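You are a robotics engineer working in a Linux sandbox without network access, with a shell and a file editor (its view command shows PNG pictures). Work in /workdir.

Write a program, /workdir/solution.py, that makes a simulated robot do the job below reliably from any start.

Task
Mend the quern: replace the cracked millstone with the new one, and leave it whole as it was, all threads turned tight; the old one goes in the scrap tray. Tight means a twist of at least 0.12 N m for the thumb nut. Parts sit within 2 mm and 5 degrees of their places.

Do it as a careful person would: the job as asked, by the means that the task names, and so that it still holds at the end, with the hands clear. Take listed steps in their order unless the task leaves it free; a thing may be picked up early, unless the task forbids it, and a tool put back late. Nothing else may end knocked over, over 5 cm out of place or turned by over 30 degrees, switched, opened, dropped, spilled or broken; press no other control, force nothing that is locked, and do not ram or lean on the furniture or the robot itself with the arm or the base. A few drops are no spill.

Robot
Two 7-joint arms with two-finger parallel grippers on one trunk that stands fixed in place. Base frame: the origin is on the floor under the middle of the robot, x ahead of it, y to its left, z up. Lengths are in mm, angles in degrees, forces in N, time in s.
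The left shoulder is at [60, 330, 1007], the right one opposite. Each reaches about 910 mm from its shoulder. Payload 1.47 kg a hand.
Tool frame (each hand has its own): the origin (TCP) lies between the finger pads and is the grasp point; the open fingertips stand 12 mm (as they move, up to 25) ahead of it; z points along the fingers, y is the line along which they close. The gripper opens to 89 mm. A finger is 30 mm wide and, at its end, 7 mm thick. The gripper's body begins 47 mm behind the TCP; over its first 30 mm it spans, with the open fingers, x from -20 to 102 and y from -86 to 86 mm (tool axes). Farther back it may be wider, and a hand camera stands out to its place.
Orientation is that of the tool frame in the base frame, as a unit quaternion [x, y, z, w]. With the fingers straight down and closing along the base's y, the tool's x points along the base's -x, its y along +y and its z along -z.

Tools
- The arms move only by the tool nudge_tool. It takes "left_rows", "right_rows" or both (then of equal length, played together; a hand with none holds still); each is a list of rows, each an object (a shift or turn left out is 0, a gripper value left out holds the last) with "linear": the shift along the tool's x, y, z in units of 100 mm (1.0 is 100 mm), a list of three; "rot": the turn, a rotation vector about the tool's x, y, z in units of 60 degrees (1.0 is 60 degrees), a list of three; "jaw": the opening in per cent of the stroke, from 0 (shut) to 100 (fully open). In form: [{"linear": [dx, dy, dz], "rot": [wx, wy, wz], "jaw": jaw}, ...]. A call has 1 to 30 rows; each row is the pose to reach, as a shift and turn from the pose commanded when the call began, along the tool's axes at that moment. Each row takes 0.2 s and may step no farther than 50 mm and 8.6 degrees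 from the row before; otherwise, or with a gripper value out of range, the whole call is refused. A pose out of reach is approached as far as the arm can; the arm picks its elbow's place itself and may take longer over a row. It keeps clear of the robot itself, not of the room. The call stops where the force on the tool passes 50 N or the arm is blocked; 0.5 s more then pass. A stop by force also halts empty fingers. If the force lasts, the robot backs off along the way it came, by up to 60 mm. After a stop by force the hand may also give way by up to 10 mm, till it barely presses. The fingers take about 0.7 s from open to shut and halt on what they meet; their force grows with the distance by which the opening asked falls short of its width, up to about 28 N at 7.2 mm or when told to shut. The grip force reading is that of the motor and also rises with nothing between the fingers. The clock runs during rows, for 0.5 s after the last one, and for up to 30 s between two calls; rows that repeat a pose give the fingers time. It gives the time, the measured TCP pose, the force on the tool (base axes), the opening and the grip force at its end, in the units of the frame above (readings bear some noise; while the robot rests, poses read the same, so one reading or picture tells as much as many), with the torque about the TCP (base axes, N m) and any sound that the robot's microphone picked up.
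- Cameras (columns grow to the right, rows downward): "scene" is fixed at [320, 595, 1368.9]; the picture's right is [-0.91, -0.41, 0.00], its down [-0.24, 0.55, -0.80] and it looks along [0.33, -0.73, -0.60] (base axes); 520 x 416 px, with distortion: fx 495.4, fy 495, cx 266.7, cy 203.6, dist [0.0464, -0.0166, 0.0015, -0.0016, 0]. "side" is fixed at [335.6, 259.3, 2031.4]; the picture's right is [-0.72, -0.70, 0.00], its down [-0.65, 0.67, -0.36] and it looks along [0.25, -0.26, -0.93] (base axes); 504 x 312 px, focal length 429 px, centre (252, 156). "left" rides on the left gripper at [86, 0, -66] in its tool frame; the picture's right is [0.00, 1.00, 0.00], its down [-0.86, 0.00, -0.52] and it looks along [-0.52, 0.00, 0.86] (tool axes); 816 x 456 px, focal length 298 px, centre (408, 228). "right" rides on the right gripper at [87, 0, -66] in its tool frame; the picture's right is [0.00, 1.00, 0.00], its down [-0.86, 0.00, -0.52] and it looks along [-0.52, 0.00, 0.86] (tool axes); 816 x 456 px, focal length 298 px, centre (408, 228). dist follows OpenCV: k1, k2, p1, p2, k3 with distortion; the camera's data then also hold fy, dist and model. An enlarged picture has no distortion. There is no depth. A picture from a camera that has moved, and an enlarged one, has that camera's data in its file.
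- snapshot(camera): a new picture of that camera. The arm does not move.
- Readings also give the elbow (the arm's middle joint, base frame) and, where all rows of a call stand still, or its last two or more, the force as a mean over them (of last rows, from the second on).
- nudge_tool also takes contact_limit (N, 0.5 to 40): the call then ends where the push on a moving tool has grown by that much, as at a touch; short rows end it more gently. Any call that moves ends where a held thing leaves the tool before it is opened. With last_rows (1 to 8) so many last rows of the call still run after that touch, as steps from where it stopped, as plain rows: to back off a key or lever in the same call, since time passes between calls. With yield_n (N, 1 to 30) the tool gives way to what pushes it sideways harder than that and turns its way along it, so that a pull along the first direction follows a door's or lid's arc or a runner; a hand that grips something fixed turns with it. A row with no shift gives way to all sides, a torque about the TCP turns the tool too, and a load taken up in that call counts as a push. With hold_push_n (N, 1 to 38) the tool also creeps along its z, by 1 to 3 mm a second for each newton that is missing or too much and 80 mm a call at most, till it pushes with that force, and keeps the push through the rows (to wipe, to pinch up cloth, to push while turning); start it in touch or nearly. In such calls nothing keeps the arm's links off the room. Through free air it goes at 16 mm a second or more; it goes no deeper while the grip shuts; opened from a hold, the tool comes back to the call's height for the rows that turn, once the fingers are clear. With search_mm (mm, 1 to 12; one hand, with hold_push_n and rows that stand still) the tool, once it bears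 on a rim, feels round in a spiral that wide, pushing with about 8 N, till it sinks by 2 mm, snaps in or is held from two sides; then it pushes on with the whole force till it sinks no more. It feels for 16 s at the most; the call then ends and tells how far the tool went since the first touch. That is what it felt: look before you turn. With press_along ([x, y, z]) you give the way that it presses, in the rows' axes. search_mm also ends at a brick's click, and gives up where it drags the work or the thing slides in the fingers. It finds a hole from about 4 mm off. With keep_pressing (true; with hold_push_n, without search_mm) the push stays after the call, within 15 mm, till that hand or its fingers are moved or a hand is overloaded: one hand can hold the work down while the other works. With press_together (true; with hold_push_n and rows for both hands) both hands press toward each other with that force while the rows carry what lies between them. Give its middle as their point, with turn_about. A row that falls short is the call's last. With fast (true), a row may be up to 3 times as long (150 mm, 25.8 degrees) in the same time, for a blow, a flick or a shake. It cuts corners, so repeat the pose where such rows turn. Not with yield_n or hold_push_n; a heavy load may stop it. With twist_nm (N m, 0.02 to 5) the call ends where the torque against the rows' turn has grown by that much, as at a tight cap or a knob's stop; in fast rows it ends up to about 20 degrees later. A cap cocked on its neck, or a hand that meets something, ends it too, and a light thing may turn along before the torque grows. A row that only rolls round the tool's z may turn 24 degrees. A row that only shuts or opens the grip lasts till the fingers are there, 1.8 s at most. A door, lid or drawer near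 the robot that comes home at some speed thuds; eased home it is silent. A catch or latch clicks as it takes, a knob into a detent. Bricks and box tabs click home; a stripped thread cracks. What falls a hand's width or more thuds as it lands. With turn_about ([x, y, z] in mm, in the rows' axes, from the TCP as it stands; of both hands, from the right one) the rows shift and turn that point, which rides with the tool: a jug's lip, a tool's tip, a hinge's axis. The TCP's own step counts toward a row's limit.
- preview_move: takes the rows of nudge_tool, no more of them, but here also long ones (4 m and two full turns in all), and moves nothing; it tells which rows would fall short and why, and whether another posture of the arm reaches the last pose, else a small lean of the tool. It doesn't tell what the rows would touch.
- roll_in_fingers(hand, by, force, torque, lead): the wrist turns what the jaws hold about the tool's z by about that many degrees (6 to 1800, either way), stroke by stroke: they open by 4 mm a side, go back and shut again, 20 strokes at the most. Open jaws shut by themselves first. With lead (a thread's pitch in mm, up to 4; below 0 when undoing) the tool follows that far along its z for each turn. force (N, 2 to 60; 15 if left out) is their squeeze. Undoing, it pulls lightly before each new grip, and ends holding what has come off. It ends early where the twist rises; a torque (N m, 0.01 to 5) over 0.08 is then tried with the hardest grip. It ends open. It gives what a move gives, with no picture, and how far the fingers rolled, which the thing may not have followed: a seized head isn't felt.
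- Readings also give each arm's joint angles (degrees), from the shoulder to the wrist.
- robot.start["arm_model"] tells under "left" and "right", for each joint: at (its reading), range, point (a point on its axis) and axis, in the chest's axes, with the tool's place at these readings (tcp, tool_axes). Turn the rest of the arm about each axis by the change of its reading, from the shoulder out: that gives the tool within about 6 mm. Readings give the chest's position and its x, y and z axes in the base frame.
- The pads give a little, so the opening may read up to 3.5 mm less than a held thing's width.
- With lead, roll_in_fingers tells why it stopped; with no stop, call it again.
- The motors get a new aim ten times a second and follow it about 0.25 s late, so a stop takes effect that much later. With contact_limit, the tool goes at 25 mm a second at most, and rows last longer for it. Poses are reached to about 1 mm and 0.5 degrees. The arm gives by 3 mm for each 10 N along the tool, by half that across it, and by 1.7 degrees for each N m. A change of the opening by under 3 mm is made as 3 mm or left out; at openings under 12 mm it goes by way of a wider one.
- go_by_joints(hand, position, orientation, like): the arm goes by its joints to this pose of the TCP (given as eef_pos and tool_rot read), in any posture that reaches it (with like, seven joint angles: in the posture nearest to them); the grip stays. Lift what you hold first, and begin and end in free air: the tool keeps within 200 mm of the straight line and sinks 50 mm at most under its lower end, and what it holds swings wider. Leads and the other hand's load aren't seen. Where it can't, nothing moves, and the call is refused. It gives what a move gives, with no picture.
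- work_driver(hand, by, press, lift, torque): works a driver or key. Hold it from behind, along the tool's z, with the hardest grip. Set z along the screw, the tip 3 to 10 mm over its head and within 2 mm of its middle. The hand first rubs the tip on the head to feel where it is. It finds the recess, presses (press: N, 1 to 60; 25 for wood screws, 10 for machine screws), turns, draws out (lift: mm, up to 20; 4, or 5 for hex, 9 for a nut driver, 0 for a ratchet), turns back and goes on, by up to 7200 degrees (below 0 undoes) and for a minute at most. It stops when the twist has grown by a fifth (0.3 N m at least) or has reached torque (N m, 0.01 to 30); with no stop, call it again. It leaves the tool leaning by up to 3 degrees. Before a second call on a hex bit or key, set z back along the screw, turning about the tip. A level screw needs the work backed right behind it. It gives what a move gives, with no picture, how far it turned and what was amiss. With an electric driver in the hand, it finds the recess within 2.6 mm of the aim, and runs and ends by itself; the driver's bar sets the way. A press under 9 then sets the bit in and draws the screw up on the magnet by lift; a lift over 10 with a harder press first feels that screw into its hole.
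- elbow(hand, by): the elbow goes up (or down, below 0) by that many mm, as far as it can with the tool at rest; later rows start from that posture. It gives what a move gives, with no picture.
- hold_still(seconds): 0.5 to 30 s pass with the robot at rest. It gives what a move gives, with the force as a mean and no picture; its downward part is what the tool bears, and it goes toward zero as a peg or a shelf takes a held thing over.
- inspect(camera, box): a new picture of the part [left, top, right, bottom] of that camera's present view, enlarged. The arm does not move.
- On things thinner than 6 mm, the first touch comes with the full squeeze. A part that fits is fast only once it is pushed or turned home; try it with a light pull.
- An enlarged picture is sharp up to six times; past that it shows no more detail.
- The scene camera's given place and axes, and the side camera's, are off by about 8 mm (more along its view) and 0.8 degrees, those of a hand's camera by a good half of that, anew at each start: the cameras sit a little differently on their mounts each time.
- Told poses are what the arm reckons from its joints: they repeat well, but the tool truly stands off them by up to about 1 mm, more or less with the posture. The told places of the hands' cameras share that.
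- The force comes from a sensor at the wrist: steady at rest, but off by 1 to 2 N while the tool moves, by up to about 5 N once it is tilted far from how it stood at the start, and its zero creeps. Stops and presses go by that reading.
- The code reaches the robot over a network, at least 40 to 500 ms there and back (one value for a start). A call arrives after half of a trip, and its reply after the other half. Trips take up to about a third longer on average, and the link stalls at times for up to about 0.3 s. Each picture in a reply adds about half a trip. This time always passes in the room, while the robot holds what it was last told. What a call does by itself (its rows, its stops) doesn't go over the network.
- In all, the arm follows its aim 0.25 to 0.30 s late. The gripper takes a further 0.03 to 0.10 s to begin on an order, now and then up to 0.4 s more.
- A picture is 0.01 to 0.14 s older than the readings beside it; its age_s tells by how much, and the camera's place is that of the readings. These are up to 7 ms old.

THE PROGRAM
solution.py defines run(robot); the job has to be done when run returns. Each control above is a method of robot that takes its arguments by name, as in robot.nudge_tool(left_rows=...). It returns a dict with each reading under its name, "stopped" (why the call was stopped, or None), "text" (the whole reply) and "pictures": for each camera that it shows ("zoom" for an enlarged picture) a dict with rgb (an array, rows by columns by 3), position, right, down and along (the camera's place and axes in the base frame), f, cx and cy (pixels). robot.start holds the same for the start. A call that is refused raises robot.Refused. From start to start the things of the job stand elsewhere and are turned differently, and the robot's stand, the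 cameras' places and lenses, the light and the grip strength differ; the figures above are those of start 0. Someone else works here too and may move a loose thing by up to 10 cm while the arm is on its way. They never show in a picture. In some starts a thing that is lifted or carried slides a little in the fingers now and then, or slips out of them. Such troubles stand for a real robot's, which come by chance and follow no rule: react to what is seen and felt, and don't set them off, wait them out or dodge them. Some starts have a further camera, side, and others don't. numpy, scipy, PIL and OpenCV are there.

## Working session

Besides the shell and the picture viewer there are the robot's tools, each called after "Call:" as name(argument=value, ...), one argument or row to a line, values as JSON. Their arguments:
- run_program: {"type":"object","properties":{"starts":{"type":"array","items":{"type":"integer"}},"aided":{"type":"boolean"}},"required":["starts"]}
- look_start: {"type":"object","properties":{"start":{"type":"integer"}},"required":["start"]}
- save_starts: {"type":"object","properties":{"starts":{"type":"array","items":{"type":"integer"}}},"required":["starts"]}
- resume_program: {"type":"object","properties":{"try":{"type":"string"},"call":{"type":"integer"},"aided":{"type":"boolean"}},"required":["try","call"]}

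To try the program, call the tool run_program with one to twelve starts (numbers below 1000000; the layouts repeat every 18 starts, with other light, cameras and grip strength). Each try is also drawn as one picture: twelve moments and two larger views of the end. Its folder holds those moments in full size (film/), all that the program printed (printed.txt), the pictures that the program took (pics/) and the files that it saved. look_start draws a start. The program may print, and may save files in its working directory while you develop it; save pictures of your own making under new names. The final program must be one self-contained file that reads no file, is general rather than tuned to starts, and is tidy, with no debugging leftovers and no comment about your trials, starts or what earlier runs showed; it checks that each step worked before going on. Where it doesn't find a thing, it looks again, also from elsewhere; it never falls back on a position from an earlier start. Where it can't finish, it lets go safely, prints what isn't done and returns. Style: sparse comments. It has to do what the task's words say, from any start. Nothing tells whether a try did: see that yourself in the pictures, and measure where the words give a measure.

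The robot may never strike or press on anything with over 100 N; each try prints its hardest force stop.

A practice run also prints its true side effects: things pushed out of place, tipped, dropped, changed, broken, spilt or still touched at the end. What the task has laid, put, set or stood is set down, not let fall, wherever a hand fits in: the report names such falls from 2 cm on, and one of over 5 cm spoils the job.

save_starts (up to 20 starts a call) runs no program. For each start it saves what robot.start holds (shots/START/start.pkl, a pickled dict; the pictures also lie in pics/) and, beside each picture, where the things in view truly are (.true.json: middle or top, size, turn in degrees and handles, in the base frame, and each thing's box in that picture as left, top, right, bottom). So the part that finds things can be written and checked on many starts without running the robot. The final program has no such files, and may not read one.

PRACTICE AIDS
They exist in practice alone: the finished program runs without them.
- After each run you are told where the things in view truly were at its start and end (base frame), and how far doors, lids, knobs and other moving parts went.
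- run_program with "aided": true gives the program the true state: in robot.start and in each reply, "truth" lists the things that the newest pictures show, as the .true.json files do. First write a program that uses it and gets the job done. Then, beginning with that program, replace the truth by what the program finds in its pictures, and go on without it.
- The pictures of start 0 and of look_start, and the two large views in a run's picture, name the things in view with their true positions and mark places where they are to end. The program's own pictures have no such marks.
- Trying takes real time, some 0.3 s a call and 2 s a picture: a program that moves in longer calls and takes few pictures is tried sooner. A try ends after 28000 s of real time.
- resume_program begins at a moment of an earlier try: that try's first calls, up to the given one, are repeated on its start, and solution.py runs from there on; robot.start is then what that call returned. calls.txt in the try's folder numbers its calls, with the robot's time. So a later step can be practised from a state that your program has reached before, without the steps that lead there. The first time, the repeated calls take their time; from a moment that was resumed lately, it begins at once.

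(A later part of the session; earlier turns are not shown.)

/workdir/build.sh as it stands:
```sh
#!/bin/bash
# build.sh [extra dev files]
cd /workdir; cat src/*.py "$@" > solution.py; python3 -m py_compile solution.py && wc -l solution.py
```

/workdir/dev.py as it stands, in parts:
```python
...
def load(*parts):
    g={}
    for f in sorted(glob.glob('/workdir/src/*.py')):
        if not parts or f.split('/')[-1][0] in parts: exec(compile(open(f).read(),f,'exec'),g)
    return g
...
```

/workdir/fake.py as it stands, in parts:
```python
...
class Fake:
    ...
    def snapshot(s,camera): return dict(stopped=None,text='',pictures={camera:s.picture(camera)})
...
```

```bash
cd /workdir && cat src/d_fit.py
```

```text
# ---------------------------------------------------------------- pictures and model fitting

def camera_pose(picture):
    pose = np.eye(4)
    pose[:3] = np.array([picture[key] for key in ("right", "down", "along", "position")]).T
    return pose


class View:
    """A hand camera's picture, with the hand's pose and opening at the time."""

    def __init__(self, picture, hand):
        self.hand, self.told = hand, camera_pose(picture)
        self.f, self.centre = picture["f"], np.array([picture["cx"], picture["cy"]]) - 0.5
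        self.tool = self.told @ inverse(hand.camera)
        self.fingers = finger_shape(hand.opening), self.tool
        self.load = [(hand.part.shape, self.tool @ hand.grip)] if hand.part else []
        rgb = np.ascontiguousarray(picture["rgb"], np.float32)
        self.image = cv2.GaussianBlur(np.log(rgb + 25), (0, 0), 1.0)
        red, green, blue = cv2.split(cv2.GaussianBlur(np.log(rgb + 8), (0, 0), 1.0))
        self.tints = np.dstack([red - green, blue - green, green])

    @property
    def camera(self):
        return self.told @ self.hand.mount

    def project(self, points, pose=np.eye(4)):
        local = apply(inverse(self.camera) @ pose, points)
        return self.centre + self.f * local[..., :2] / np.maximum(local[..., 2:], 1.0)

    def inside(self, pixels, margin=3):
        return ((pixels > margin) & (pixels < np.array(self.image.shape[1::-1]) - 1 - margin)).all(-1)

    def hidden(self, points, others=()):
        hidden = ~self.inside(self.project(points))
        for shape, pose in [self.fingers, *others]:
            back = inverse(pose)
            hidden |= shape.hides(apply(back, points), apply(back, self.camera[:3, 3]))
        return hidden

    def outline(self, shape, pose, others=()):
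        """The model's edge points that this view shows, and their normals in the picture."""
        edges = shape.edges[shape.seen_edges(apply(inverse(pose), self.camera[:3, 3]))]
        edges = edges[~self.hidden(apply(pose, edges[:, 0]), others)]
        points = edges[:, 0]
        along = unit(self.project(points + 0.1 * edges[:, 1], pose) - self.project(points, pose))
        return points, along[:, ::-1] * [1, -1]

    def coloured(self, colour):
        return COLOURS[colour](*np.moveaxis(self.tints - self.hand.table_tint, -1, 0))

    def clear_of(self, others=(), margin=4):
        """The pixels that show neither the fingers, their load nor the others."""
        mask = np.ones(self.image.shape[:2], np.uint8)
        for shape, pose in [self.fingers, *self.load, *others]:
            for corners in shape.corners:
                hull = cv2.convexHull(np.clip(self.project(corners, pose), -9999, 9999).astype(np.int32))
                cv2.fillConvexPoly(mask, hull, 0)
                cv2.polylines(mask, [hull], True, 0, 2 * (20 if shape is self.fingers[0] else margin))
        mask[[0, -1]], mask[:, [0, -1]] = 0, 0
        return mask > 0

    def pixels_per_mm(self, pose):
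        return self.f / np.linalg.norm(pose[:3, 3] - self.camera[:3, 3])


def sample(image, pixels):
    grid = np.asarray(pixels, np.float32).reshape(-1, np.shape(pixels)[-2], 2)
    values = cv2.remap(image, grid, None, cv2.INTER_LINEAR, borderMode=cv2.BORDER_REPLICATE)
    return values.reshape(np.shape(pixels)[:-1] + image.shape[2:])


def nearest_edges(view, pixels, normals, reach):
    """Offset along each normal to the likeliest edge, and how clear that edge is (0 to 1)."""
    reach = max(reach, 2.5)
    steps = np.arange(-np.ceil(reach) - 2, np.ceil(reach) + 3)
    line = pixels[:, None] + steps[:, None] * normals[:, None]
    along = (normals[:, ::-1] * [1, -1])[:, None] * 1.5
    profile = sum(sample(view.image, line + k * along) for k in (-1, 0, 1)) / 3
    strength = np.linalg.norm(profile[:, 2:] - profile[:, :-2], axis=2)
    before, here, after = strength[:, :-2], strength[:, 1:-1], strength[:, 2:]
    clear = here ** 2 / (here ** 2 + 0.09 ** 2) * ((here >= before) & (here >= after))
    best = np.argmax(clear * here ** 0.25 * np.exp(-(steps[2:-2] / reach) ** 2 * 1.5), 1)
    rows = np.arange(len(best))
    a, b, c = before[rows, best], here[rows, best], after[rows, best]
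    return steps[2:-2][best] + np.clip((a - c) / (2 * (a - 2 * b + c) - 1e-9), -0.5, 0.5), clear[rows, best]


def agreement(views, shape, pose, others=(), slack=0.4):
    """For each of the model's edge points in view, how well the picture confirms it (0 to 1)."""
    good = [np.zeros(1)]
    for view in views:
        points, normals = view.outline(shape, pose, others)
        if len(points) > 10:
            width = max(slack * view.pixels_per_mm(pose), 1.0)
            offset, clear = nearest_edges(view, view.project(points, pose), normals, 2 * width)
            good.append(clear * np.exp(-(offset / width) ** 2 / 2))
    return np.concatenate(good)


def match(*arguments):
    return agreement(*arguments).mean()


def fit(views, shape, place, spread, others=(), reaches=(3, 2, 1.4, 1, 0.7)):
    """Finds the x for which the shape at place(x) lies on the pictures' edges.

    spread is how far each element of x may be off 0; reaches are the search widths in mm.
    """
    spread = np.asarray(spread, float)
    x = np.zeros(len(spread))
    for reach in reaches:
        pose, found = place(x), []
        for view in views:
            points, normals = view.outline(shape, pose, others)
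            if len(points) > 10:
                scale, pixels = view.pixels_per_mm(pose), view.project(points, pose)
                offset, clear = nearest_edges(view, pixels, normals, reach * scale)
                found.append((view, points, normals / scale, pixels + offset[:, None] * normals, clear))
        if not found:
            break

        def misses(y):
            at = place(y)
            return np.concatenate([((v.project(p, at) - q) * n).sum(1) for v, p, n, q, _ in found])

        start, miss = x.copy(), misses(x)
        slopes = np.stack([(misses(x + 0.05 * step) - miss) / 0.05 for step in np.eye(len(x))], 1)
        clear = np.concatenate([entry[4] for entry in found])
        for width in np.array([1, 0.6, 0.4, 0.3, 0.3]) * reach:
            weights = clear / (1 + ((miss + slopes @ (x - start)) / width) ** 2) ** 2 / width ** 2
            normal = slopes.T @ (slopes * weights[:, None]) + np.diag(spread ** -2)
            x = start - np.linalg.solve(normal, slopes.T @ (weights * miss) + start / spread ** 2)
    return place(x)


def edge_field(view, blur):
    """Edge directions as doubled-angle vectors, spread over blur pixels."""
    gx = cv2.Sobel(view.image, cv2.CV_32F, 1, 0, scale=0.25)
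    gy = cv2.Sobel(view.image, cv2.CV_32F, 0, 1, scale=0.25)
    xx, yy, xy = (gx * gx).sum(2), (gy * gy).sum(2), (gx * gy).sum(2)
    field = np.dstack([xx - yy, 2 * xy]) / (xx + yy + 0.1 ** 2)[..., None]
    return cv2.GaussianBlur(field, (0, 0), max(blur, 0.6))


def grid(step, *radii):
    """Offsets within these radii along x, y and z."""
    lines = [np.arange(-round(radius / step), round(radius / step) + 1) * float(step) for radius in radii]
    return np.stack(np.meshgrid(*lines, indexing="ij"), -1).reshape(-1, 3)


def scan(views, shape, poses, offsets, blur, others=(), keep=1):
    """The best of the poses, each moved by the best of the offsets."""
    scores = np.zeros((len(poses), len(offsets)))
    for view in views:
        field = edge_field(view, blur * view.pixels_per_mm(poses[0]))
        for score, pose in zip(scores, poses):
            points, normals = view.outline(shape, pose, others)
            thin = slice(None, None, len(points) // 200 + 1)
            points, (nx, ny) = apply(pose, points[thin]), normals[thin].T
            if len(points) > 10:
                pixels = view.project(points + offsets[:, None])
                seen = (sample(field, pixels) * np.c_[nx * nx - ny * ny, 2 * nx * ny]).sum(2)
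                score += (seen * view.inside(pixels)).sum(1) / (len(points) + 20)
    return [shift(*offsets[scores[k].argmax()]) @ poses[k] for k in np.argsort(-scores.max(1))[:keep]]


def refine(views, shape, pose, spread, others=(), middle=np.zeros(3), axes=np.eye(4)):
    """Fits a pose; spread gives the room for shifts along the axes, tilts about them and its own spin."""
    frame = axes.copy()
    frame[:3, 3] = apply(pose, middle)
    rest = inverse(frame) @ pose
    return fit(views, shape, lambda x: frame @ shift(*x[:3]) @ turn(*x[3:5]) @ rest @ turn(z=x[5]), spread, others)


def spins(pose, period, step=10):
    return [pose @ turn(z=angle) for angle in np.arange(0, period, step)]


def attitudes(thing, tilts):
    for tilt in tilts:
        ways = max(round(22 * np.sin(np.radians(tilt))), 1)
        for way in np.arange(ways) * 360 / ways:
            attitude = turn(z=way) @ turn(y=tilt)
            yield from spins(attitude, thing.period if tilt == 0 or thing.period == 360 else 1, 18 if tilt else 12)


def recognise(views, thing, point, others, floor):
    """The pose of a thing whose middle is near the point, and how well that fits the views."""
    shape, step, found = thing.shape, np.clip(thing.radius / 10, 2.5, 4), []
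    loose = 1.0 if thing.grips else 0.01
    spread = [5, 5, 5 * loose, 10 * loose, 10 * loose, 10]
    searches = [((0,), 9), ((90,), 6), ((20, 40, 57, 74), 3), ((106, 123, 140), 3), ((160, 180), 3)]
    for tilts, width in searches[:5 if thing.grips else 1]:
        poses = [shift(*point) @ attitude @ shift(*-thing.middle) for attitude in attitudes(thing, tilts)]
        offsets = grid(step, width * step, width * step, (1 + width / 3) * step * loose)
        for pose in scan(views, shape, poses, offsets, 0.7 * step, others, keep=5):
            pose = refine(views, shape, pose, spread, others, thing.middle, pose)
            if thing.period < 360:
                pose = scan(views, shape, spins(pose, thing.period, 6), grid(1, 0, 0, 0), 0.8, others)[0]
            pose = refine(views, shape, pose, spread, others, thing.middle, pose)
            found.append((pose, agreement(views, shape, pose, others)))
        pose, good = max(found, key=lambda entry: (entry[1] - 0.3).sum())
        if good.mean() > 0.58 and tilt_of(pose) < 4 and pose[2, 3] < floor + BOARD_TOP + 3:
            break
    return pose, good.mean()


def sight_quern(view, pose):
    """The whole quern's pose as one view shows it, from a rough guess."""
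    pose = scan([view], WHOLE_QUERN, [standing(*pose[:3, 3], yaw_of(pose))], grid(4, 40, 40, 28), 2.5)[0]
    pose = refine([view], WHOLE_QUERN, pose, [5, 5, 8, 0.1, 0.1, 0.1])
    pose = scan([view], WHOLE_QUERN, spins(pose, 360, 5), grid(1.5, 3, 3, 3), 1.2)[0]
    for _ in range(2):
        pose = refine([view], WHOLE_QUERN, pose, [5, 5, 8, 1, 1, 5], middle=70 * UP)
    return pose


def calibrate(hand, sightings, z=None):
    """Finds the camera's true place on the hand from (told camera, quern seen from it); returns the quern."""
    middle = shift(z=70)
    first = sightings[0][0] @ sightings[0][1]
    first = standing(*first[:2, 3], z or first[2, 3], yaw_of(first))
    spread = [30, 30, 0.01 if z else 30, 20, 5, 5, 5, 0.45, 0.45, 0.45]

    def solution(x):
        return shift(*x[:3]) @ first @ turn(z=x[3]), shift(*x[4:7]) @ turn(*x[7:])

    def misses(x):
        quern, mount = solution(x)
        errors = [inverse(quern @ middle) @ told @ mount @ seen @ middle for told, seen in sightings]
        return np.concatenate([x / spread] + [np.r_[e[:3, 3] / 0.6, rotation_vector(e) / 0.4] for e in errors])

    quern, hand.mount = solution(least_squares(misses, np.zeros(10), loss="soft_l1").x)
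    return quern
```

```bash
cd /workdir && ./build.sh && md5sum solution.py && awk 'length > 120' solution.py | wc -l && grep -n "open(\|truth\|pickle\|import " solution.py
```

```text
1563 solution.py
d67341b529c0818f01d07684efac988c  solution.py
0
6:from contextlib import suppress
7:from functools import lru_cache
8:from itertools import product
10:import cv2
11:import numpy as np
12:from scipy import ndimage
13:from scipy.optimize import least_squares
14:from scipy.spatial.transform import Rotation
```

Call:
run_program(
  starts=[240,241,242,243,244,245,246,247],
)

```text
start 240: the program ran to its end; ended at 682 s after 187 calls; force stops 0; side effects: none; picture: runs/024_start240/film.png
truly, at the start (base frame, mm): spice quern middle [632.0, -99.0, 794.0], turned -108.0 degrees; new millstone middle [566.0, 136.0, 764.0], turned -76.0 degrees; quern crank middle [626.0, -119.0, 851.0], turned -108.0 degrees; thumb nut middle [632.0, -99.0, 851.0], turned -108.0 degrees; cracked millstone middle [632.0, -99.0, 822.0], turned -108.0 degrees; quern scrap top [556.0, -294.0, 744.0], turned -62.0 degrees; quern parts board middle [568.0, 114.0, 744.0], turned -94.0 degrees; scrap tray middle [556.0, -294.0, 753.0], turned -62.0 degrees
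truly, at the end (base frame, mm): spice quern middle [632.0, -99.0, 794.0], turned -108.0 degrees; new millstone middle [632.0, -99.0, 822.0], turned 72.0 degrees; quern crank middle [625.0, -120.0, 851.0], turned -108.0 degrees; thumb nut middle [632.0, -99.0, 851.0], turned 118.0 degrees; cracked millstone middle [557.0, -293.0, 760.0], turned -108.0 degrees; quern scrap top [556.0, -294.0, 744.0], turned -62.0 degrees; cherry jar middle [490.0, -490.0, 777.0], turned -103.0 degrees; scrap tray middle [556.0, -294.0, 753.0], turned -62.0 degrees; quern parts board middle [569.0, 114.0, 744.0], turned -94.0 degrees
Done: take off the thumb nut.
Done: take off the crank.
Done: put the cracked stone in the scrap tray.
Done: fit the new stone.
Done: fit the crank.
Done: screw the thumb nut tight.
Done: see that the cracked stone is still in the tray.

start 241: the program ran to its end; ended at 743 s after 212 calls; force stops 0; side effects: none; picture: runs/024_start241/film.png
truly, at the start (base frame, mm): spice quern middle [510.0, 20.0, 794.0], turned -78.0 degrees; new millstone middle [523.0, 305.0, 764.0], turned -82.0 degrees; quern crank middle [514.0, -2.0, 851.0], turned -78.0 degrees; thumb nut middle [510.0, 20.0, 851.0], turned -78.0 degrees; cracked millstone middle [510.0, 20.0, 822.0], turned -78.0 degrees; quern scrap top [556.0, -176.0, 744.0], turned -101.0 degrees; scrap tray middle [556.0, -176.0, 753.0], turned -101.0 degrees; cherry jar middle [490.0, -390.0, 777.0], turned -103.0 degrees; quern parts board middle [518.0, 251.0, 744.0], turned -71.0 degrees
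truly, at the end (base frame, mm): spice quern middle [510.0, 20.0, 794.0], turned -78.0 degrees; new millstone middle [510.0, 20.0, 822.0], turned -78.0 degrees; quern crank middle [515.0, -1.0, 851.0], turned -78.0 degrees; thumb nut middle [510.0, 20.0, 851.0], turned 133.0 degrees; cracked millstone middle [557.0, -172.0, 760.0], turned -78.0 degrees; quern scrap top [556.0, -176.0, 744.0], turned -101.0 degrees; cherry jar middle [490.0, -390.0, 777.0], turned -103.0 degrees; quern parts board middle [518.0, 251.0, 744.0], turned -72.0 degrees; scrap tray middle [556.0, -176.0, 753.0], turned -101.0 degrees
Done: take off the thumb nut.
Done: take off the crank.
Done: put the cracked stone in the scrap tray.
Trying again: the new stone slipped out of the fingers.
Done: fit the new stone.
Done: fit the crank.
Done: screw the thumb nut tight.
Done: see that the cracked stone is still in the tray.

start 242: the program ran to its end; ended at 681 s after 185 calls; force stops 0; side effects: none; picture: runs/024_start242/film.png
truly, at the start (base frame, mm): spice quern middle [520.0, 13.0, 794.0], turned -109.0 degrees; new millstone middle [497.0, 180.0, 764.0], turned -134.0 degrees; quern crank middle [513.0, -8.0, 851.0], turned -109.0 degrees; thumb nut middle [520.0, 13.0, 851.0], turned -109.0 degrees; cracked millstone middle [520.0, 13.0, 822.0], turned -109.0 degrees; quern scrap top [577.0, -205.0, 744.0], turned -110.0 degrees; cherry jar middle [490.0, -390.0, 777.0], turned -103.0 degrees; scrap tray middle [577.0, -205.0, 753.0], turned -110.0 degrees; quern parts board middle [516.0, 242.0, 744.0], turned -74.0 degrees
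truly, at the end (base frame, mm): spice quern middle [520.0, 13.0, 794.0], turned -109.0 degrees; new millstone middle [520.0, 13.0, 822.0], turned -109.0 degrees; quern crank middle [514.0, -8.0, 851.0], turned -109.0 degrees; thumb nut middle [520.0, 13.0, 851.0], turned -166.0 degrees; cracked millstone middle [579.0, -201.0, 760.0], turned -109.0 degrees; quern scrap top [577.0, -205.0, 744.0], turned -110.0 degrees; cherry jar middle [490.0, -390.0, 777.0], turned -103.0 degrees; quern parts board middle [516.0, 242.0, 744.0], turned -74.0 degrees; scrap tray middle [577.0, -205.0, 753.0], turned -110.0 degrees
Done: take off the thumb nut.
Done: take off the crank.
Done: put the cracked stone in the scrap tray.
Done: fit the new stone.
Done: fit the crank.
Done: screw the thumb nut tight.
Done: see that the cracked stone is still in the tray.

start 243: the program ran to its end; ended at 794 s after 203 calls; force stops 0; side effects: none; picture: runs/024_start243/film.png
truly, at the start (base frame, mm): spice quern middle [514.0, -41.0, 794.0], turned -97.0 degrees; new millstone middle [662.0, 156.0, 764.0], turned 162.0 degrees; quern crank middle [512.0, -63.0, 851.0], turned -97.0 degrees; thumb nut middle [514.0, -41.0, 851.0], turned -97.0 degrees; cracked millstone middle [514.0, -41.0, 822.0], turned -97.0 degrees; quern scrap top [534.0, -221.0, 744.0], turned -67.0 degrees; scrap tray middle [534.0, -221.0, 753.0], turned -67.0 degrees; cherry jar middle [490.0, -440.0, 777.0], turned -103.0 degrees; quern parts board middle [606.0, 195.0, 744.0], turned -88.0 degrees
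truly, at the end (base frame, mm): spice quern middle [491.0, -56.0, 794.0], turned -102.0 degrees; new millstone middle [491.0, -56.0, 822.0], turned 84.0 degrees; quern crank middle [489.0, -77.0, 851.0], turned -96.0 degrees; thumb nut middle [491.0, -56.0, 851.0], turned 134.0 degrees; cracked millstone middle [535.0, -221.0, 760.0], turned -97.0 degrees; quern scrap top [534.0, -221.0, 744.0], turned -67.0 degrees; cherry jar middle [490.0, -440.0, 777.0], turned -103.0 degrees; scrap tray middle [534.0, -221.0, 753.0], turned -67.0 degrees; quern parts board middle [606.0, 195.0, 744.0], turned -88.0 degrees
Done: take off the thumb nut.
Done: take off the crank.
Done: put the cracked stone in the scrap tray.
Trying again: the quern isn't where it was.
Done: fit the new stone.
Done: fit the crank.
Done: screw the thumb nut tight.
Done: see that the cracked stone is still in the tray.

start 244: the program ran to its end; ended at 678 s after 181 calls; force stops 0; side effects: none; picture: runs/024_start244/film.png
truly, at the start (base frame, mm): spice quern middle [558.0, -100.0, 794.0], turned -76.0 degrees; new millstone middle [578.0, 52.0, 764.0], turned -176.0 degrees; quern crank middle [564.0, -122.0, 851.0], turned -76.0 degrees; thumb nut middle [558.0, -100.0, 851.0], turned -76.0 degrees; cracked millstone middle [558.0, -100.0, 822.0], turned -76.0 degrees; quern scrap top [610.0, -303.0, 744.0], turned -86.0 degrees; cherry jar middle [490.0, -490.0, 777.0], turned -103.0 degrees; scrap tray middle [610.0, -303.0, 753.0], turned -86.0 degrees; quern parts board middle [613.0, 125.0, 744.0], turned -74.0 degrees
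truly, at the end (base frame, mm): spice quern middle [558.0, -100.0, 794.0], turned -76.0 degrees; new millstone middle [558.0, -100.0, 822.0], turned 105.0 degrees; quern crank middle [564.0, -121.0, 851.0], turned -75.0 degrees; thumb nut middle [558.0, -100.0, 851.0], turned -3.0 degrees; cracked millstone middle [610.0, -300.0, 760.0], turned -76.0 degrees; quern scrap top [610.0, -303.0, 744.0], turned -86.0 degrees; cherry jar middle [490.0, -490.0, 777.0], turned -103.0 degrees; scrap tray middle [610.0, -303.0, 753.0], turned -86.0 degrees; quern parts board middle [614.0, 125.0, 744.0], turned -74.0 degrees
Done: take off the thumb nut.
Done: take off the crank.
Done: put the cracked stone in the scrap tray.
Done: fit the new stone.
Done: fit the crank.
Done: screw the thumb nut tight.
Done: see that the cracked stone is still in the tray.

start 245: the program ran to its end; ended at 729 s after 192 calls; force stops 0; side effects: none; picture: runs/024_start245/film.png
truly, at the start (base frame, mm): spice quern middle [512.0, -32.0, 794.0], turned -80.0 degrees; new millstone middle [542.0, 192.0, 764.0], turned -129.0 degrees; quern crank middle [516.0, -53.0, 851.0], turned -80.0 degrees; thumb nut middle [512.0, -32.0, 851.0], turned -80.0 degrees; cracked millstone middle [512.0, -32.0, 822.0], turned -80.0 degrees; quern scrap top [591.0, -251.0, 744.0], turned -94.0 degrees; cherry jar middle [490.0, -440.0, 777.0], turned -103.0 degrees; scrap tray middle [591.0, -251.0, 753.0], turned -94.0 degrees; quern parts board middle [597.0, 190.0, 744.0], turned -95.0 degrees
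truly, at the end (base frame, mm): spice quern middle [512.0, -32.0, 794.0], turned -80.0 degrees; new millstone middle [513.0, -32.0, 822.0], turned -80.0 degrees; quern crank middle [517.0, -53.0, 851.0], turned -79.0 degrees; thumb nut middle [512.0, -32.0, 851.0], turned 135.0 degrees; cracked millstone middle [591.0, -247.0, 760.0], turned -79.0 degrees; quern scrap top [591.0, -251.0, 744.0], turned -94.0 degrees; cherry jar middle [490.0, -440.0, 777.0], turned -103.0 degrees; scrap tray middle [591.0, -251.0, 753.0], turned -94.0 degrees; quern parts board middle [597.0, 190.0, 744.0], turned -95.0 degrees
Done: take off the thumb nut.
Done: take off the crank.
Done: put the cracked stone in the scrap tray.
Done: fit the new stone.
Done: fit the crank.
Done: screw the thumb nut tight.
Done: see that the cracked stone is still in the tray.

start 246: the program ran to its end; ended at 730 s after 197 calls; force stops 0; side effects: none; picture: runs/024_start246/film.png
truly, at the start (base frame, mm): spice quern middle [542.0, 20.0, 794.0], turned -73.0 degrees; new millstone middle [668.0, 305.0, 764.0], turned -78.0 degrees; quern crank middle [548.0, -1.0, 851.0], turned -73.0 degrees; thumb nut middle [542.0, 20.0, 851.0], turned -73.0 degrees; cracked millstone middle [542.0, 20.0, 822.0], turned -73.0 degrees; quern scrap top [652.0, -199.0, 744.0], turned -93.0 degrees; quern parts board middle [598.0, 235.0, 744.0], turned -102.0 degrees; cherry jar middle [540.0, -390.0, 777.0], turned -103.0 degrees
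truly, at the end (base frame, mm): spice quern middle [542.0, 20.0, 794.0], turned -73.0 degrees; new millstone middle [542.0, 20.0, 822.0], turned -73.0 degrees; quern crank middle [548.0, 0.0, 851.0], turned -73.0 degrees; thumb nut middle [542.0, 20.0, 851.0], turned 76.0 degrees; cracked millstone middle [652.0, -195.0, 760.0], turned -73.0 degrees; quern scrap top [652.0, -199.0, 744.0], turned -93.0 degrees; cherry jar middle [540.0, -390.0, 777.0], turned -103.0 degrees; quern parts board middle [599.0, 235.0, 744.0], turned -102.0 degrees; scrap tray middle [652.0, -199.0, 753.0], turned -93.0 degrees
Done: take off the thumb nut.
Done: take off the crank.
Done: put the cracked stone in the scrap tray.
Done: fit the new stone.
Done: fit the crank.
Done: screw the thumb nut tight.
Done: see that the cracked stone is still in the tray.

start 247: the program ran to its end; ended at 844 s after 250 calls; force stops 0; side effects: none; picture: runs/024_start247/film.png
truly, at the start (base frame, mm): spice quern middle [622.0, -107.0, 794.0], turned -96.0 degrees; new millstone middle [623.0, 175.0, 764.0], turned 179.0 degrees; quern crank middle [619.0, -128.0, 851.0], turned -96.0 degrees; thumb nut middle [622.0, -107.0, 851.0], turned -96.0 degrees; cracked millstone middle [622.0, -107.0, 822.0], turned -96.0 degrees; quern scrap top [561.0, -296.0, 744.0], turned -77.0 degrees; scrap tray middle [561.0, -296.0, 753.0], turned -77.0 degrees; cherry jar middle [540.0, -490.0, 777.0], turned -103.0 degrees; quern parts board middle [610.0, 152.0, 744.0], turned -58.0 degrees
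truly, at the end (base frame, mm): spice quern middle [622.0, -107.0, 794.0], turned -96.0 degrees; new millstone middle [622.0, -107.0, 822.0], turned -96.0 degrees; quern crank middle [620.0, -128.0, 851.0], turned -95.0 degrees; thumb nut middle [622.0, -107.0, 851.0], turned 0.0 degrees; cracked millstone middle [565.0, -295.0, 760.0], turned -96.0 degrees; quern scrap top [561.0, -296.0, 744.0], turned -77.0 degrees; scrap tray middle [561.0, -296.0, 753.0], turned -77.0 degrees; cherry jar middle [540.0, -490.0, 777.0], turned -103.0 degrees; quern parts board middle [610.0, 152.0, 744.0], turned -58.0 degrees
Done: take off the thumb nut.
Trying again: the crank slipped out of the fingers.
Done: take off the crank.
Done: put the cracked stone in the scrap tray.
Trying again: the new stone slipped out of the fingers.
Trying again: the new stone isn't where it was.
Done: fit the new stone.
Done: fit the crank.
Done: screw the thumb nut tight.
Done: see that the cracked stone is still in the tray.
```

View /workdir/runs/024_start243/film.png

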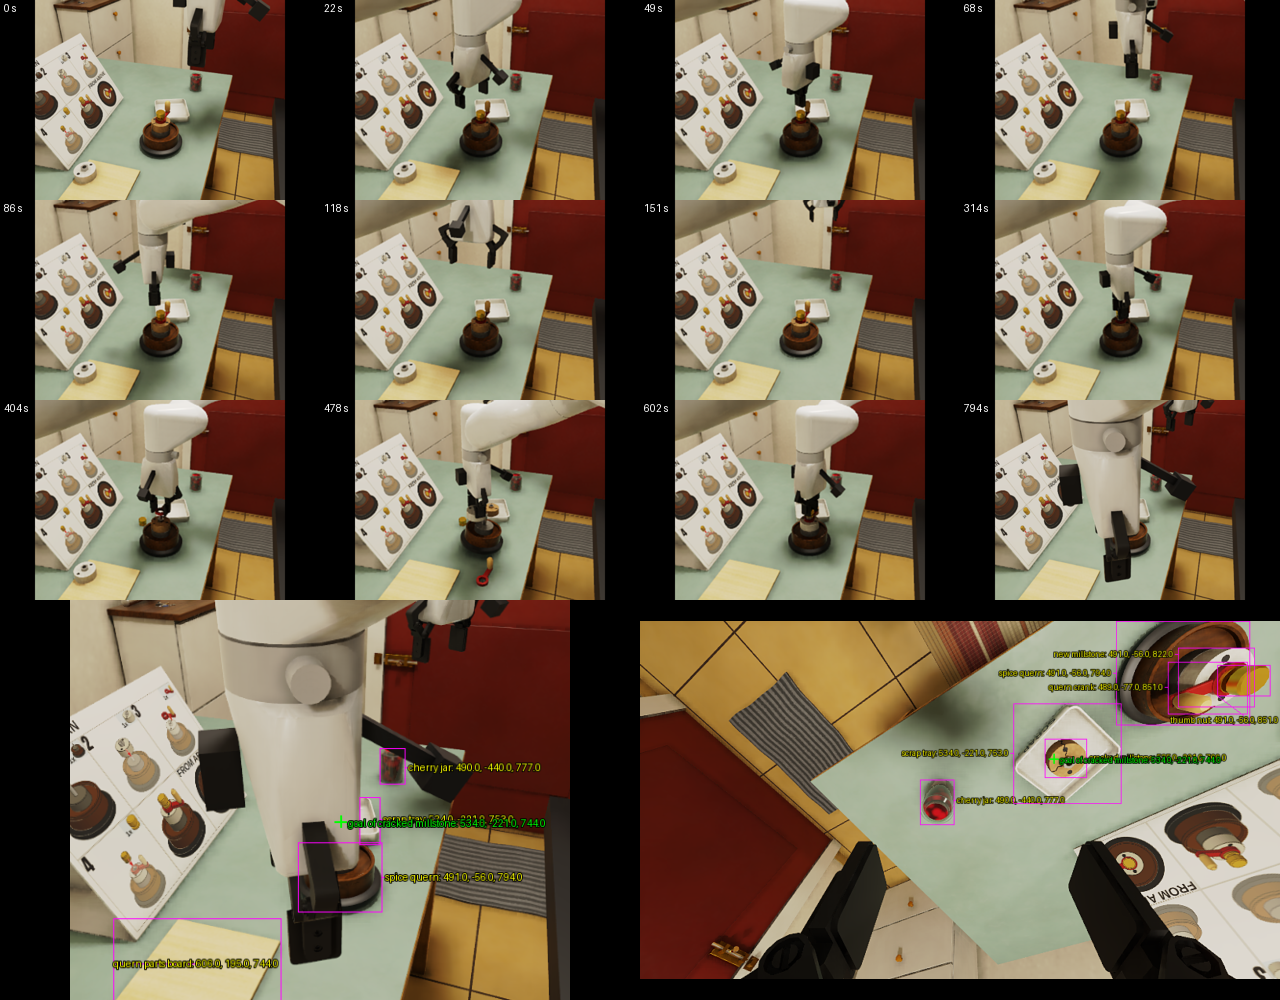

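```bash
cd /workdir; ls runs/024_start243 runs/024_start243/pics | head -80; cat sv.py | head -30
```

```text
runs/024_start243:
calls.txt
film
film.png
pics
printed.txt
solution.py

runs/024_start243/pics:
000_left.json
000_left.png
000_right.json
000_right.png
000_scene.json
000_scene.png
000_side.json
000_side.png
007_zoom.json
007_zoom.png
009_zoom.json
009_zoom.png
013_zoom.json
013_zoom.png
016_zoom.json
016_zoom.png
019_zoom.json
019_zoom.png
030_zoom.json
030_zoom.png
033_zoom.json
033_zoom.png
037_zoom.json
037_zoom.png
040_zoom.json
040_zoom.png
043_zoom.json
043_zoom.png
049_right.json
049_right.png
051_right.json
051_right.png
054_right.json
054_right.png
056_zoom.json
056_zoom.png
059_zoom.json
059_zoom.png
063_zoom.json
063_zoom.png
065_zoom.json
065_zoom.png
070_zoom.json
070_zoom.png
079_zoom.json
079_zoom.png
088_zoom.json
088_zoom.png
098_zoom.json
098_zoom.png
107_zoom.json
107_zoom.png
115_zoom.json
115_zoom.png
122_zoom.json
122_zoom.png
130_right.json
130_right.png
132_zoom.json
132_zoom.png
139_zoom.json
139_zoom.png
143_zoom.json
143_zoom.png
152_zoom.json
152_zoom.png
155_left.json
155_left.png
157_left.json
157_left.png
159_left.json
# sv.py run cols scale [c] n n n   : show views
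from dev import *
run,cols,scale,*ns=sys.argv[1:]
cl='c' in ns; ims=[]
for n in ns:
    if n=='c': continue
    v=rview(run,int(n)); ims.append(label(np.ascontiguousarray(v.rgb[:,:,::-1]),n))
    if cl: ims.append(classes(v))
sheet(ims,int(cols),'v/a.png',float(scale))
```

```bash
cd /workdir && sed -n 118,170p runs/024_start243/calls.txt | tr '\n' ';'; python3 - <<'EOF'
import cv2, numpy as np, glob, json
ims=[]
for n in (115,122,130,132,139,143,152,155):
    f=glob.glob(f'/workdir/runs/024_start243/pics/{n:03d}_*.png')[0]
    im=cv2.imread(f); im=cv2.resize(im,(612,342))
    j=json.load(open(f[:-3]+'json'))
    cv2.putText(im,f"{n} {np.round(j['position'])}",(5,20),0,0.6,(0,255,255),2); ims.append(im)
cv2.imwrite('/workdir/v/a.png',np.vstack([np.hstack(ims[k:k+2]) for k in range(0,8,2)]))
EOF
```

```text
118 472.4 s nudge_tool;119 478.1 s nudge_tool;120 479.8 s nudge_tool;121 481.4 s nudge_tool;122 481.8 s inspect;123 489.2 s nudge_tool;124 490.8 s nudge_tool;125 491.2 s snapshot;126 497.5 s nudge_tool;127 497.9 s snapshot;128 502.0 s nudge_tool;129 502.4 s snapshot;130 507.0 s nudge_tool;131 507.4 s inspect;132 511.7 s nudge_tool;133 512.1 s inspect;134 518.1 s nudge_tool;135 518.5 s inspect;136 520.6 s nudge_tool;137 526.5 s nudge_tool;138 528.1 s nudge_tool;139 529.4 s nudge_tool;140 530.8 s nudge_tool;141 532.9 s nudge_tool;142 533.3 s inspect;143 538.9 s nudge_tool;144 543.5 s nudge_tool;145 543.8 s inspect;146 544.7 s preview_move;147 546.2 s nudge_tool;148 549.7 s nudge_tool;149 550.1 s inspect;150 551.7 s nudge_tool;151 555.7 s nudge_tool;152 557.6 s nudge_tool;153 559.3 s nudge_tool;154 564.0 s nudge_tool;155 564.4 s inspect;156 566.6 s nudge_tool;157 569.7 s nudge_tool;158 571.9 s nudge_tool;159 573.2 s nudge_tool;160 574.6 s nudge_tool;161 577.2 s nudge_tool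;162 577.6 s inspect;163 578.6 s preview_move;164 579.9 s nudge_tool;165 583.4 s nudge_tool;166 583.8 s inspect;167 585.4 s nudge_tool;168 589.3 s nudge_tool;169 590.6 s nudge_tool;170 592.4 s nudge_tool;
```

View /workdir/v/a.png

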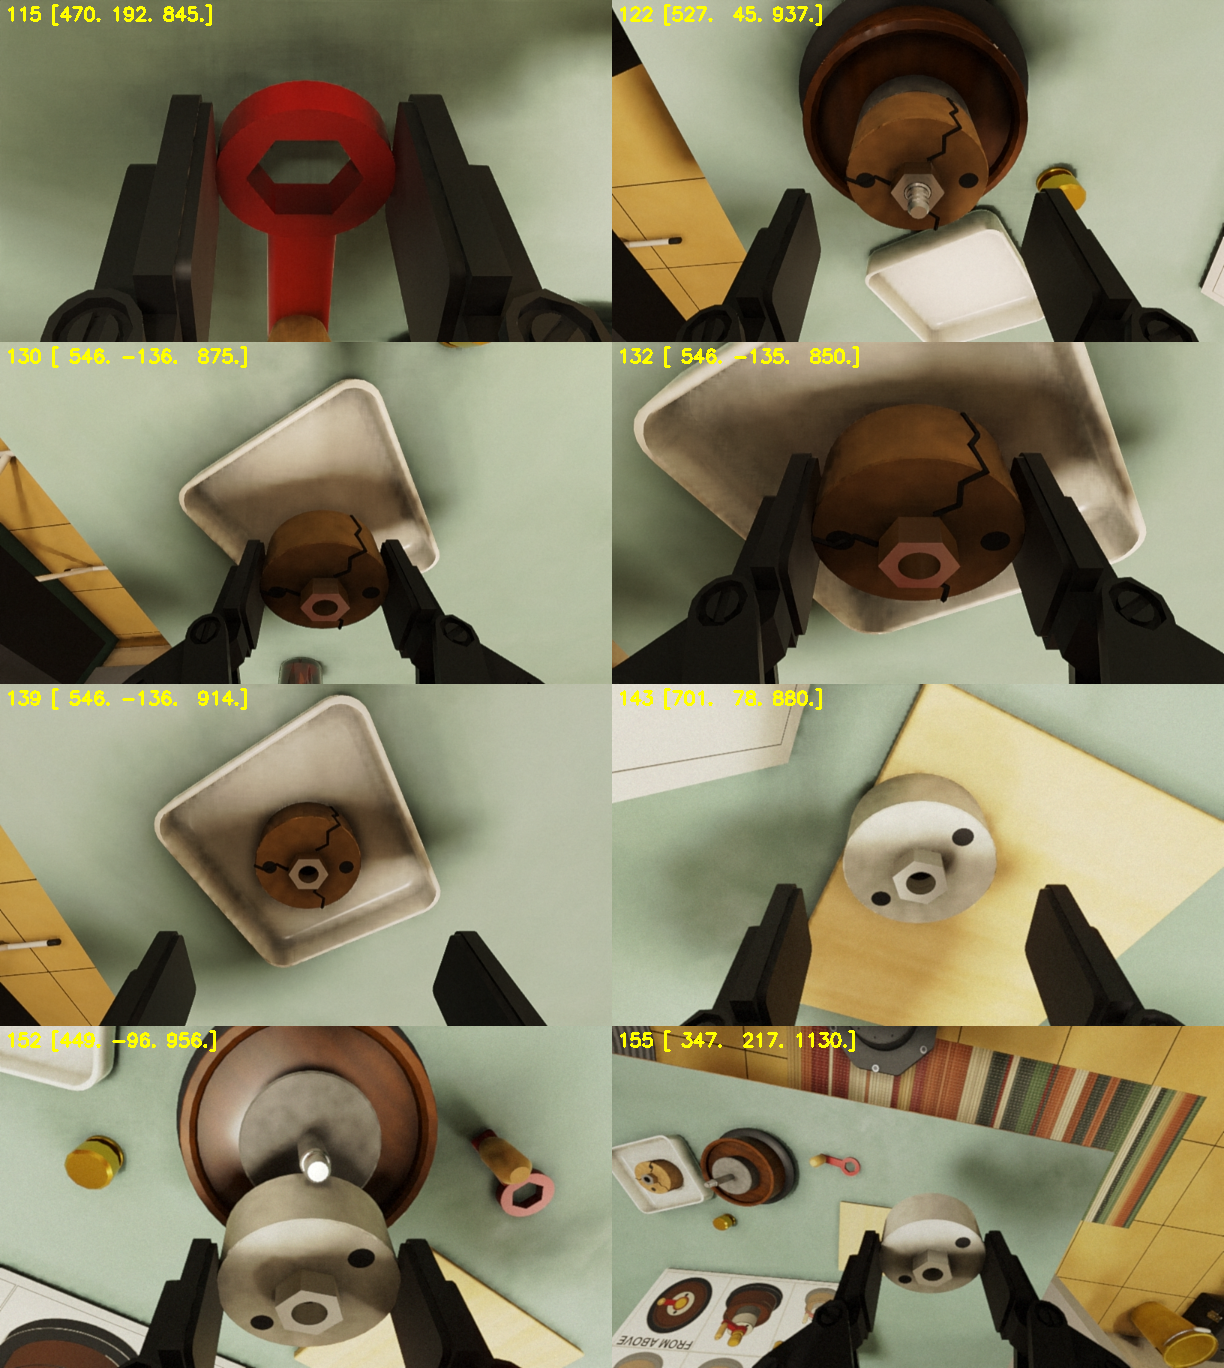

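```bash
cd /workdir && ls runs/024_start243/film; sed -n 92,122p runs/024_start243/calls.txt | tr '\n' ';'; python3 - <<'EOF'
import cv2, numpy as np, glob, json
fs=sorted(glob.glob('/workdir/runs/024_start243/film/*.png'))
print([ (f.split('/')[-1], cv2.imread(f).shape) for f in fs])
ims=[cv2.resize(cv2.imread(fs[k])[120:400,130:410],(560,560),interpolation=cv2.INTER_CUBIC) for k in (8,9,10)]
cv2.imwrite('/workdir/v/a.png',np.hstack(ims))
EOF
```

```text
00_0s.png
01_22s.png
02_49s.png
03_68s.png
04_86s.png
05_118s.png
06_151s.png
07_314s.png
08_404s.png
09_478s.png
10_602s.png
11_794s.png
92 415.9 s preview_move;93 417.6 s nudge_tool;94 421.7 s nudge_tool;95 422.1 s inspect;96 423.9 s nudge_tool;97 427.8 s nudge_tool;98 429.7 s nudge_tool;99 430.1 s preview_move;100 433.4 s nudge_tool;101 438.2 s nudge_tool;102 438.6 s snapshot;103 441.2 s nudge_tool;104 441.6 s inspect;105 445.6 s nudge_tool;106 447.0 s nudge_tool;107 448.3 s nudge_tool;108 449.6 s nudge_tool;109 452.2 s nudge_tool;110 452.5 s inspect;111 456.8 s nudge_tool;112 457.2 s preview_move;113 462.4 s nudge_tool;114 462.8 s inspect;115 464.4 s nudge_tool;116 468.4 s nudge_tool;117 470.4 s nudge_tool;118 472.4 s nudge_tool;119 478.1 s nudge_tool;120 479.8 s nudge_tool;121 481.4 s nudge_tool;122 481.8 s inspect;[('00_0s.png', (400, 640, 3)), ('01_22s.png', (400, 640, 3)), ('02_49s.png', (400, 640, 3)), ('03_68s.png', (400, 640, 3)), ('04_86s.png', (400, 640, 3)), ('05_118s.png', (400, 640, 3)), ('06_151s.png', (400, 640, 3)), ('07_314s.png', (400, 640, 3)), ('08_404s.png', (400, 640, 3)), ('09_478s.png', (400, 640, 3)), ('10_602s.png', (400, 640, 3)), ('11_794s.png', (400, 640, 3))]
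```

View /workdir/v/a.png

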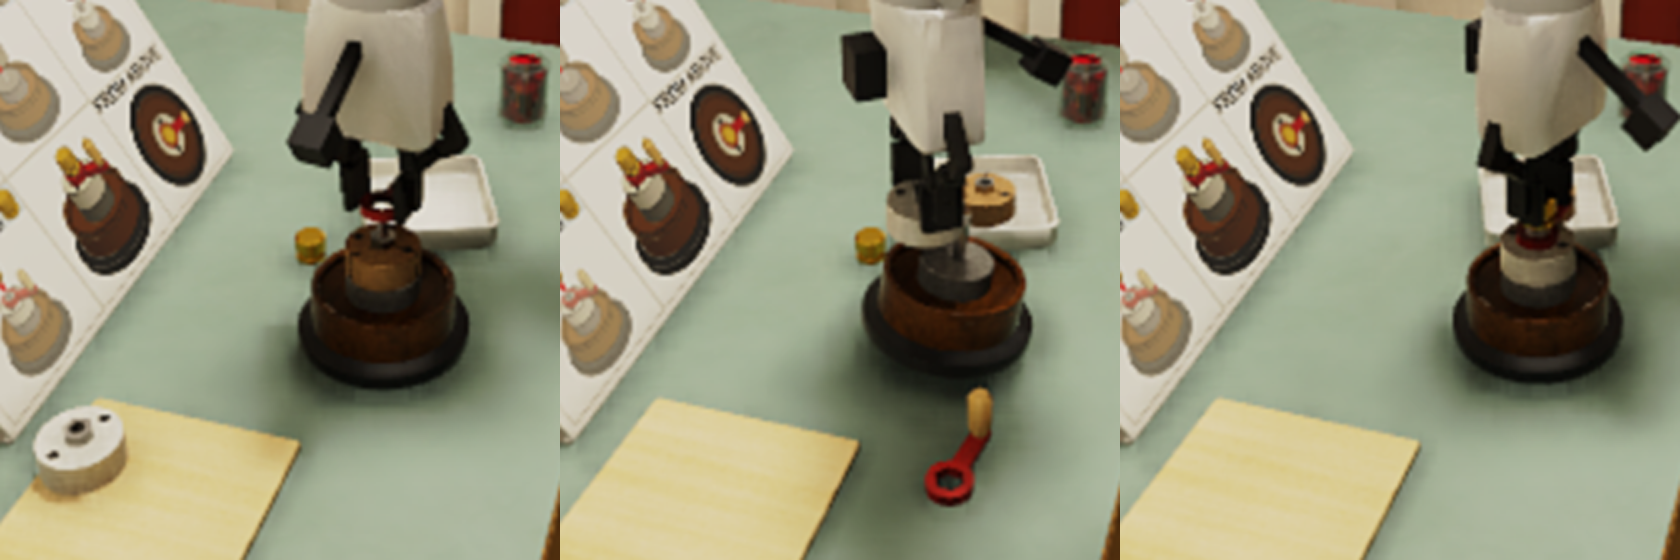

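```bash
cd /workdir && cp solution.py /workdir/final_024.py && cat > /tmp/exp1.py <<'EOF'
def run(robot):
    print(robot.start["text"][:1500])
    print("stopped", robot.start["stopped"])
    r = robot.snapshot(camera="left")
    for t in r.get("truth"):
        if "stone" in t["name"] or "spice" in t["name"]:
            print(t)
EOF
cp /tmp/exp1.py solution.py; cat runs/024_start243/pics/152_zoom.json; cat runs/024_start243/pics/143_zoom.json
```

```text
{"position": [448.9, -95.5, 955.7], "right": [-0.6225, 0.7825, 0.001], "down": [0.6718, 0.5338, 0.5136], "along": [0.4013, 0.3205, -0.858], "f": 513.8, "cx": 378.7, "cy": 206.9, "age_s": 0.045}{"position": [701.0, 78.3, 879.9], "right": [-0.8951, -0.4457, -0.0032], "down": [-0.382, 0.7633, 0.5211], "along": [-0.2297, 0.4677, -0.8536], "f": 503.7, "cx": 378.4, "cy": 180.7, "age_s": 0.033}
```

Call:
resume_program(
  try="024_start243",
  call=119,
  aided=true,
)

```text
start 243: the program ran to its end; ended at 479 s after 1 calls; force stops 0; side effects: quern stone is still touched; picture: runs/025_start243/film.png
truly, at the start (base frame, mm): spice quern middle [514.0, -41.0, 794.0], turned -97.0 degrees; new millstone middle [662.0, 156.0, 764.0], turned 162.0 degrees; quern crank middle [512.0, -63.0, 851.0], turned -97.0 degrees; thumb nut middle [514.0, -41.0, 851.0], turned -97.0 degrees; cracked millstone middle [514.0, -41.0, 822.0], turned -97.0 degrees; quern scrap top [534.0, -221.0, 744.0], turned -67.0 degrees; scrap tray middle [534.0, -221.0, 753.0], turned -67.0 degrees; cherry jar middle [490.0, -440.0, 777.0], turned -103.0 degrees; quern parts board middle [606.0, 195.0, 744.0], turned -88.0 degrees
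truly, at the end (base frame, mm): spice quern middle [506.0, -46.0, 803.0], turned -96.0 degrees; new millstone middle [524.0, -32.0, 866.0], turned 85.0 degrees; quern crank middle [457.0, 85.0, 761.0], turned -97.0 degrees; thumb nut middle [611.0, -124.0, 752.0], turned 54.0 degrees; cracked millstone middle [535.0, -221.0, 760.0], turned -97.0 degrees; quern scrap top [534.0, -221.0, 744.0], turned -67.0 degrees; scrap tray middle [534.0, -221.0, 753.0], turned -67.0 degrees; cherry jar middle [490.0, -440.0, 777.0], turned -103.0 degrees; quern parts board middle [606.0, 195.0, 744.0], turned -88.0 degrees; quern leaflet middle [835.0, -51.0, 873.0], turned -86.0 degrees
time_s: 478.1
left_eef_pos: [522.5, -33.5, 888.9]
left_tool_rot: [-0.333, 0.943, 0.002, 0.007]
left_force: [7.0, 9.2, 1.5]
left_mean force: [7.02, 9.0, 1.97]
left_moment: [0.36, -0.17, -0.1]
left_gripper_width: 55.9
left_grasp_force: 28.0
left_joint angles: [64.7, 30.4, -32.2, 93.9, 17.1, 60.6, -113.5]
left_elbow: [165.0, 172.9, 1236.9]
right_eef_pos: [569.5, -499.7, 1030.0]
right_tool_rot: [0.501, 0.866, 0.002, 0.001]
right_force: [-0.1, 0.3, -0.1]
right_mean force: [0.02, 0.33, -0.3]
right_moment: [-0.04, -0.01, -0.01]
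right_gripper_width: 88.4
right_grasp_force: 0.1
right_joint angles: [-17.4, 11.4, -1.2, 92.5, 0.4, 75.9, -138.7]
right_elbow: [164.0, -364.0, 1284.1]
left joints allow a turn about the tool's z of: [70.0, -310.0]
chest position: [0.1, 0.0, 1006.9]
chest axes: [[1.0, 0.0, -0.0001], [0.0, 1.0, -0.0002], [0.0001, 0.0002, 1.0]]
stopped None
{'name': 'spice quern', 'centre': [506.0, -46.0, 803.0], 'size': [136.0, 136.0, 109.0], 'yaw': -96.0, 'tilt': 9, 'foot_top_z': [733.0, 872.0]}
{'name': 'new millstone', 'centre': [524.0, -32.0, 866.0], 'size': [58.0, 58.0, 32.0], 'yaw': 85.0, 'tilt': 2, 'foot_top_z': [848.0, 884.0]}
{'name': 'cracked millstone', 'centre': [535.0, -221.0, 760.0], 'size': [58.0, 58.0, 32.0], 'yaw': -97.0, 'tilt': 0, 'foot_top_z': [744.0, 776.0]}
```

```bash
cd /workdir && cat devsrc/debug.py | sed -n 1,130p | grep -n "measure_grip" ; grep -h "measure_grip ->" runs/016_start218/log.txt | cut -c1-220 | head -5; grep -n "force" fake.py | head -20
```

```text
94:trace(Mender, 'measure_grip', lambda m, v: 'grip %s sure %s part %s %s' % (ps(turn(y=180) @ v.hand.grip), v.hand.sure, ps(v.tool @ v.hand.grip), truth_of(v.hand.part)))
 397.3 #79      measure_grip -> None grip (-2.0 -0.0 -33.5 y50.5 t0.4) sure True part (564.5 -139.7 754.0 y-62.6 t0.0) 
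 421.1 #93      measure_grip -> None grip (-0.5 0.0 -25.1 y0.3 t0.2) sure True part (499.8 -181.9 753.7 y-68.2 t0.0) 
 448.9 #109   measure_grip -> None grip (-0.4 0.0 -25.6 y0.5 t0.1) sure True part (621.7 -290.7 756.9 y-68.0 t0.0) 
 477.1 #126       measure_grip -> None grip (-1.1 0.2 -24.1 y-165.3 t0.2) sure True part (533.1 -19.2 753.6 y-102.1 t0.0) 
 506.7 #140     measure_grip -> None grip (-0.2 0.1 -25.2 y-14.7 t0.2) sure True part (683.3 -100.3 859.1 y-68.8 t0.3) 
79:            r[k+'_joint angles']=[np.degrees(np.arctan2(330-h['sign']*h['T'][1,3],h['T'][0,3]-60))+h.get('twist',80)]+[0]*4+[70]+[h['yaw']*h['sign']-139]; r[k+'_force']=[0,0,0]
187:                    stop='the force on the tool changed by as much as was asked' if contact_limit else 'passed its limit'
201:    def roll_in_fingers(s,hand,by,force=15,lead=0,torque=None):
```

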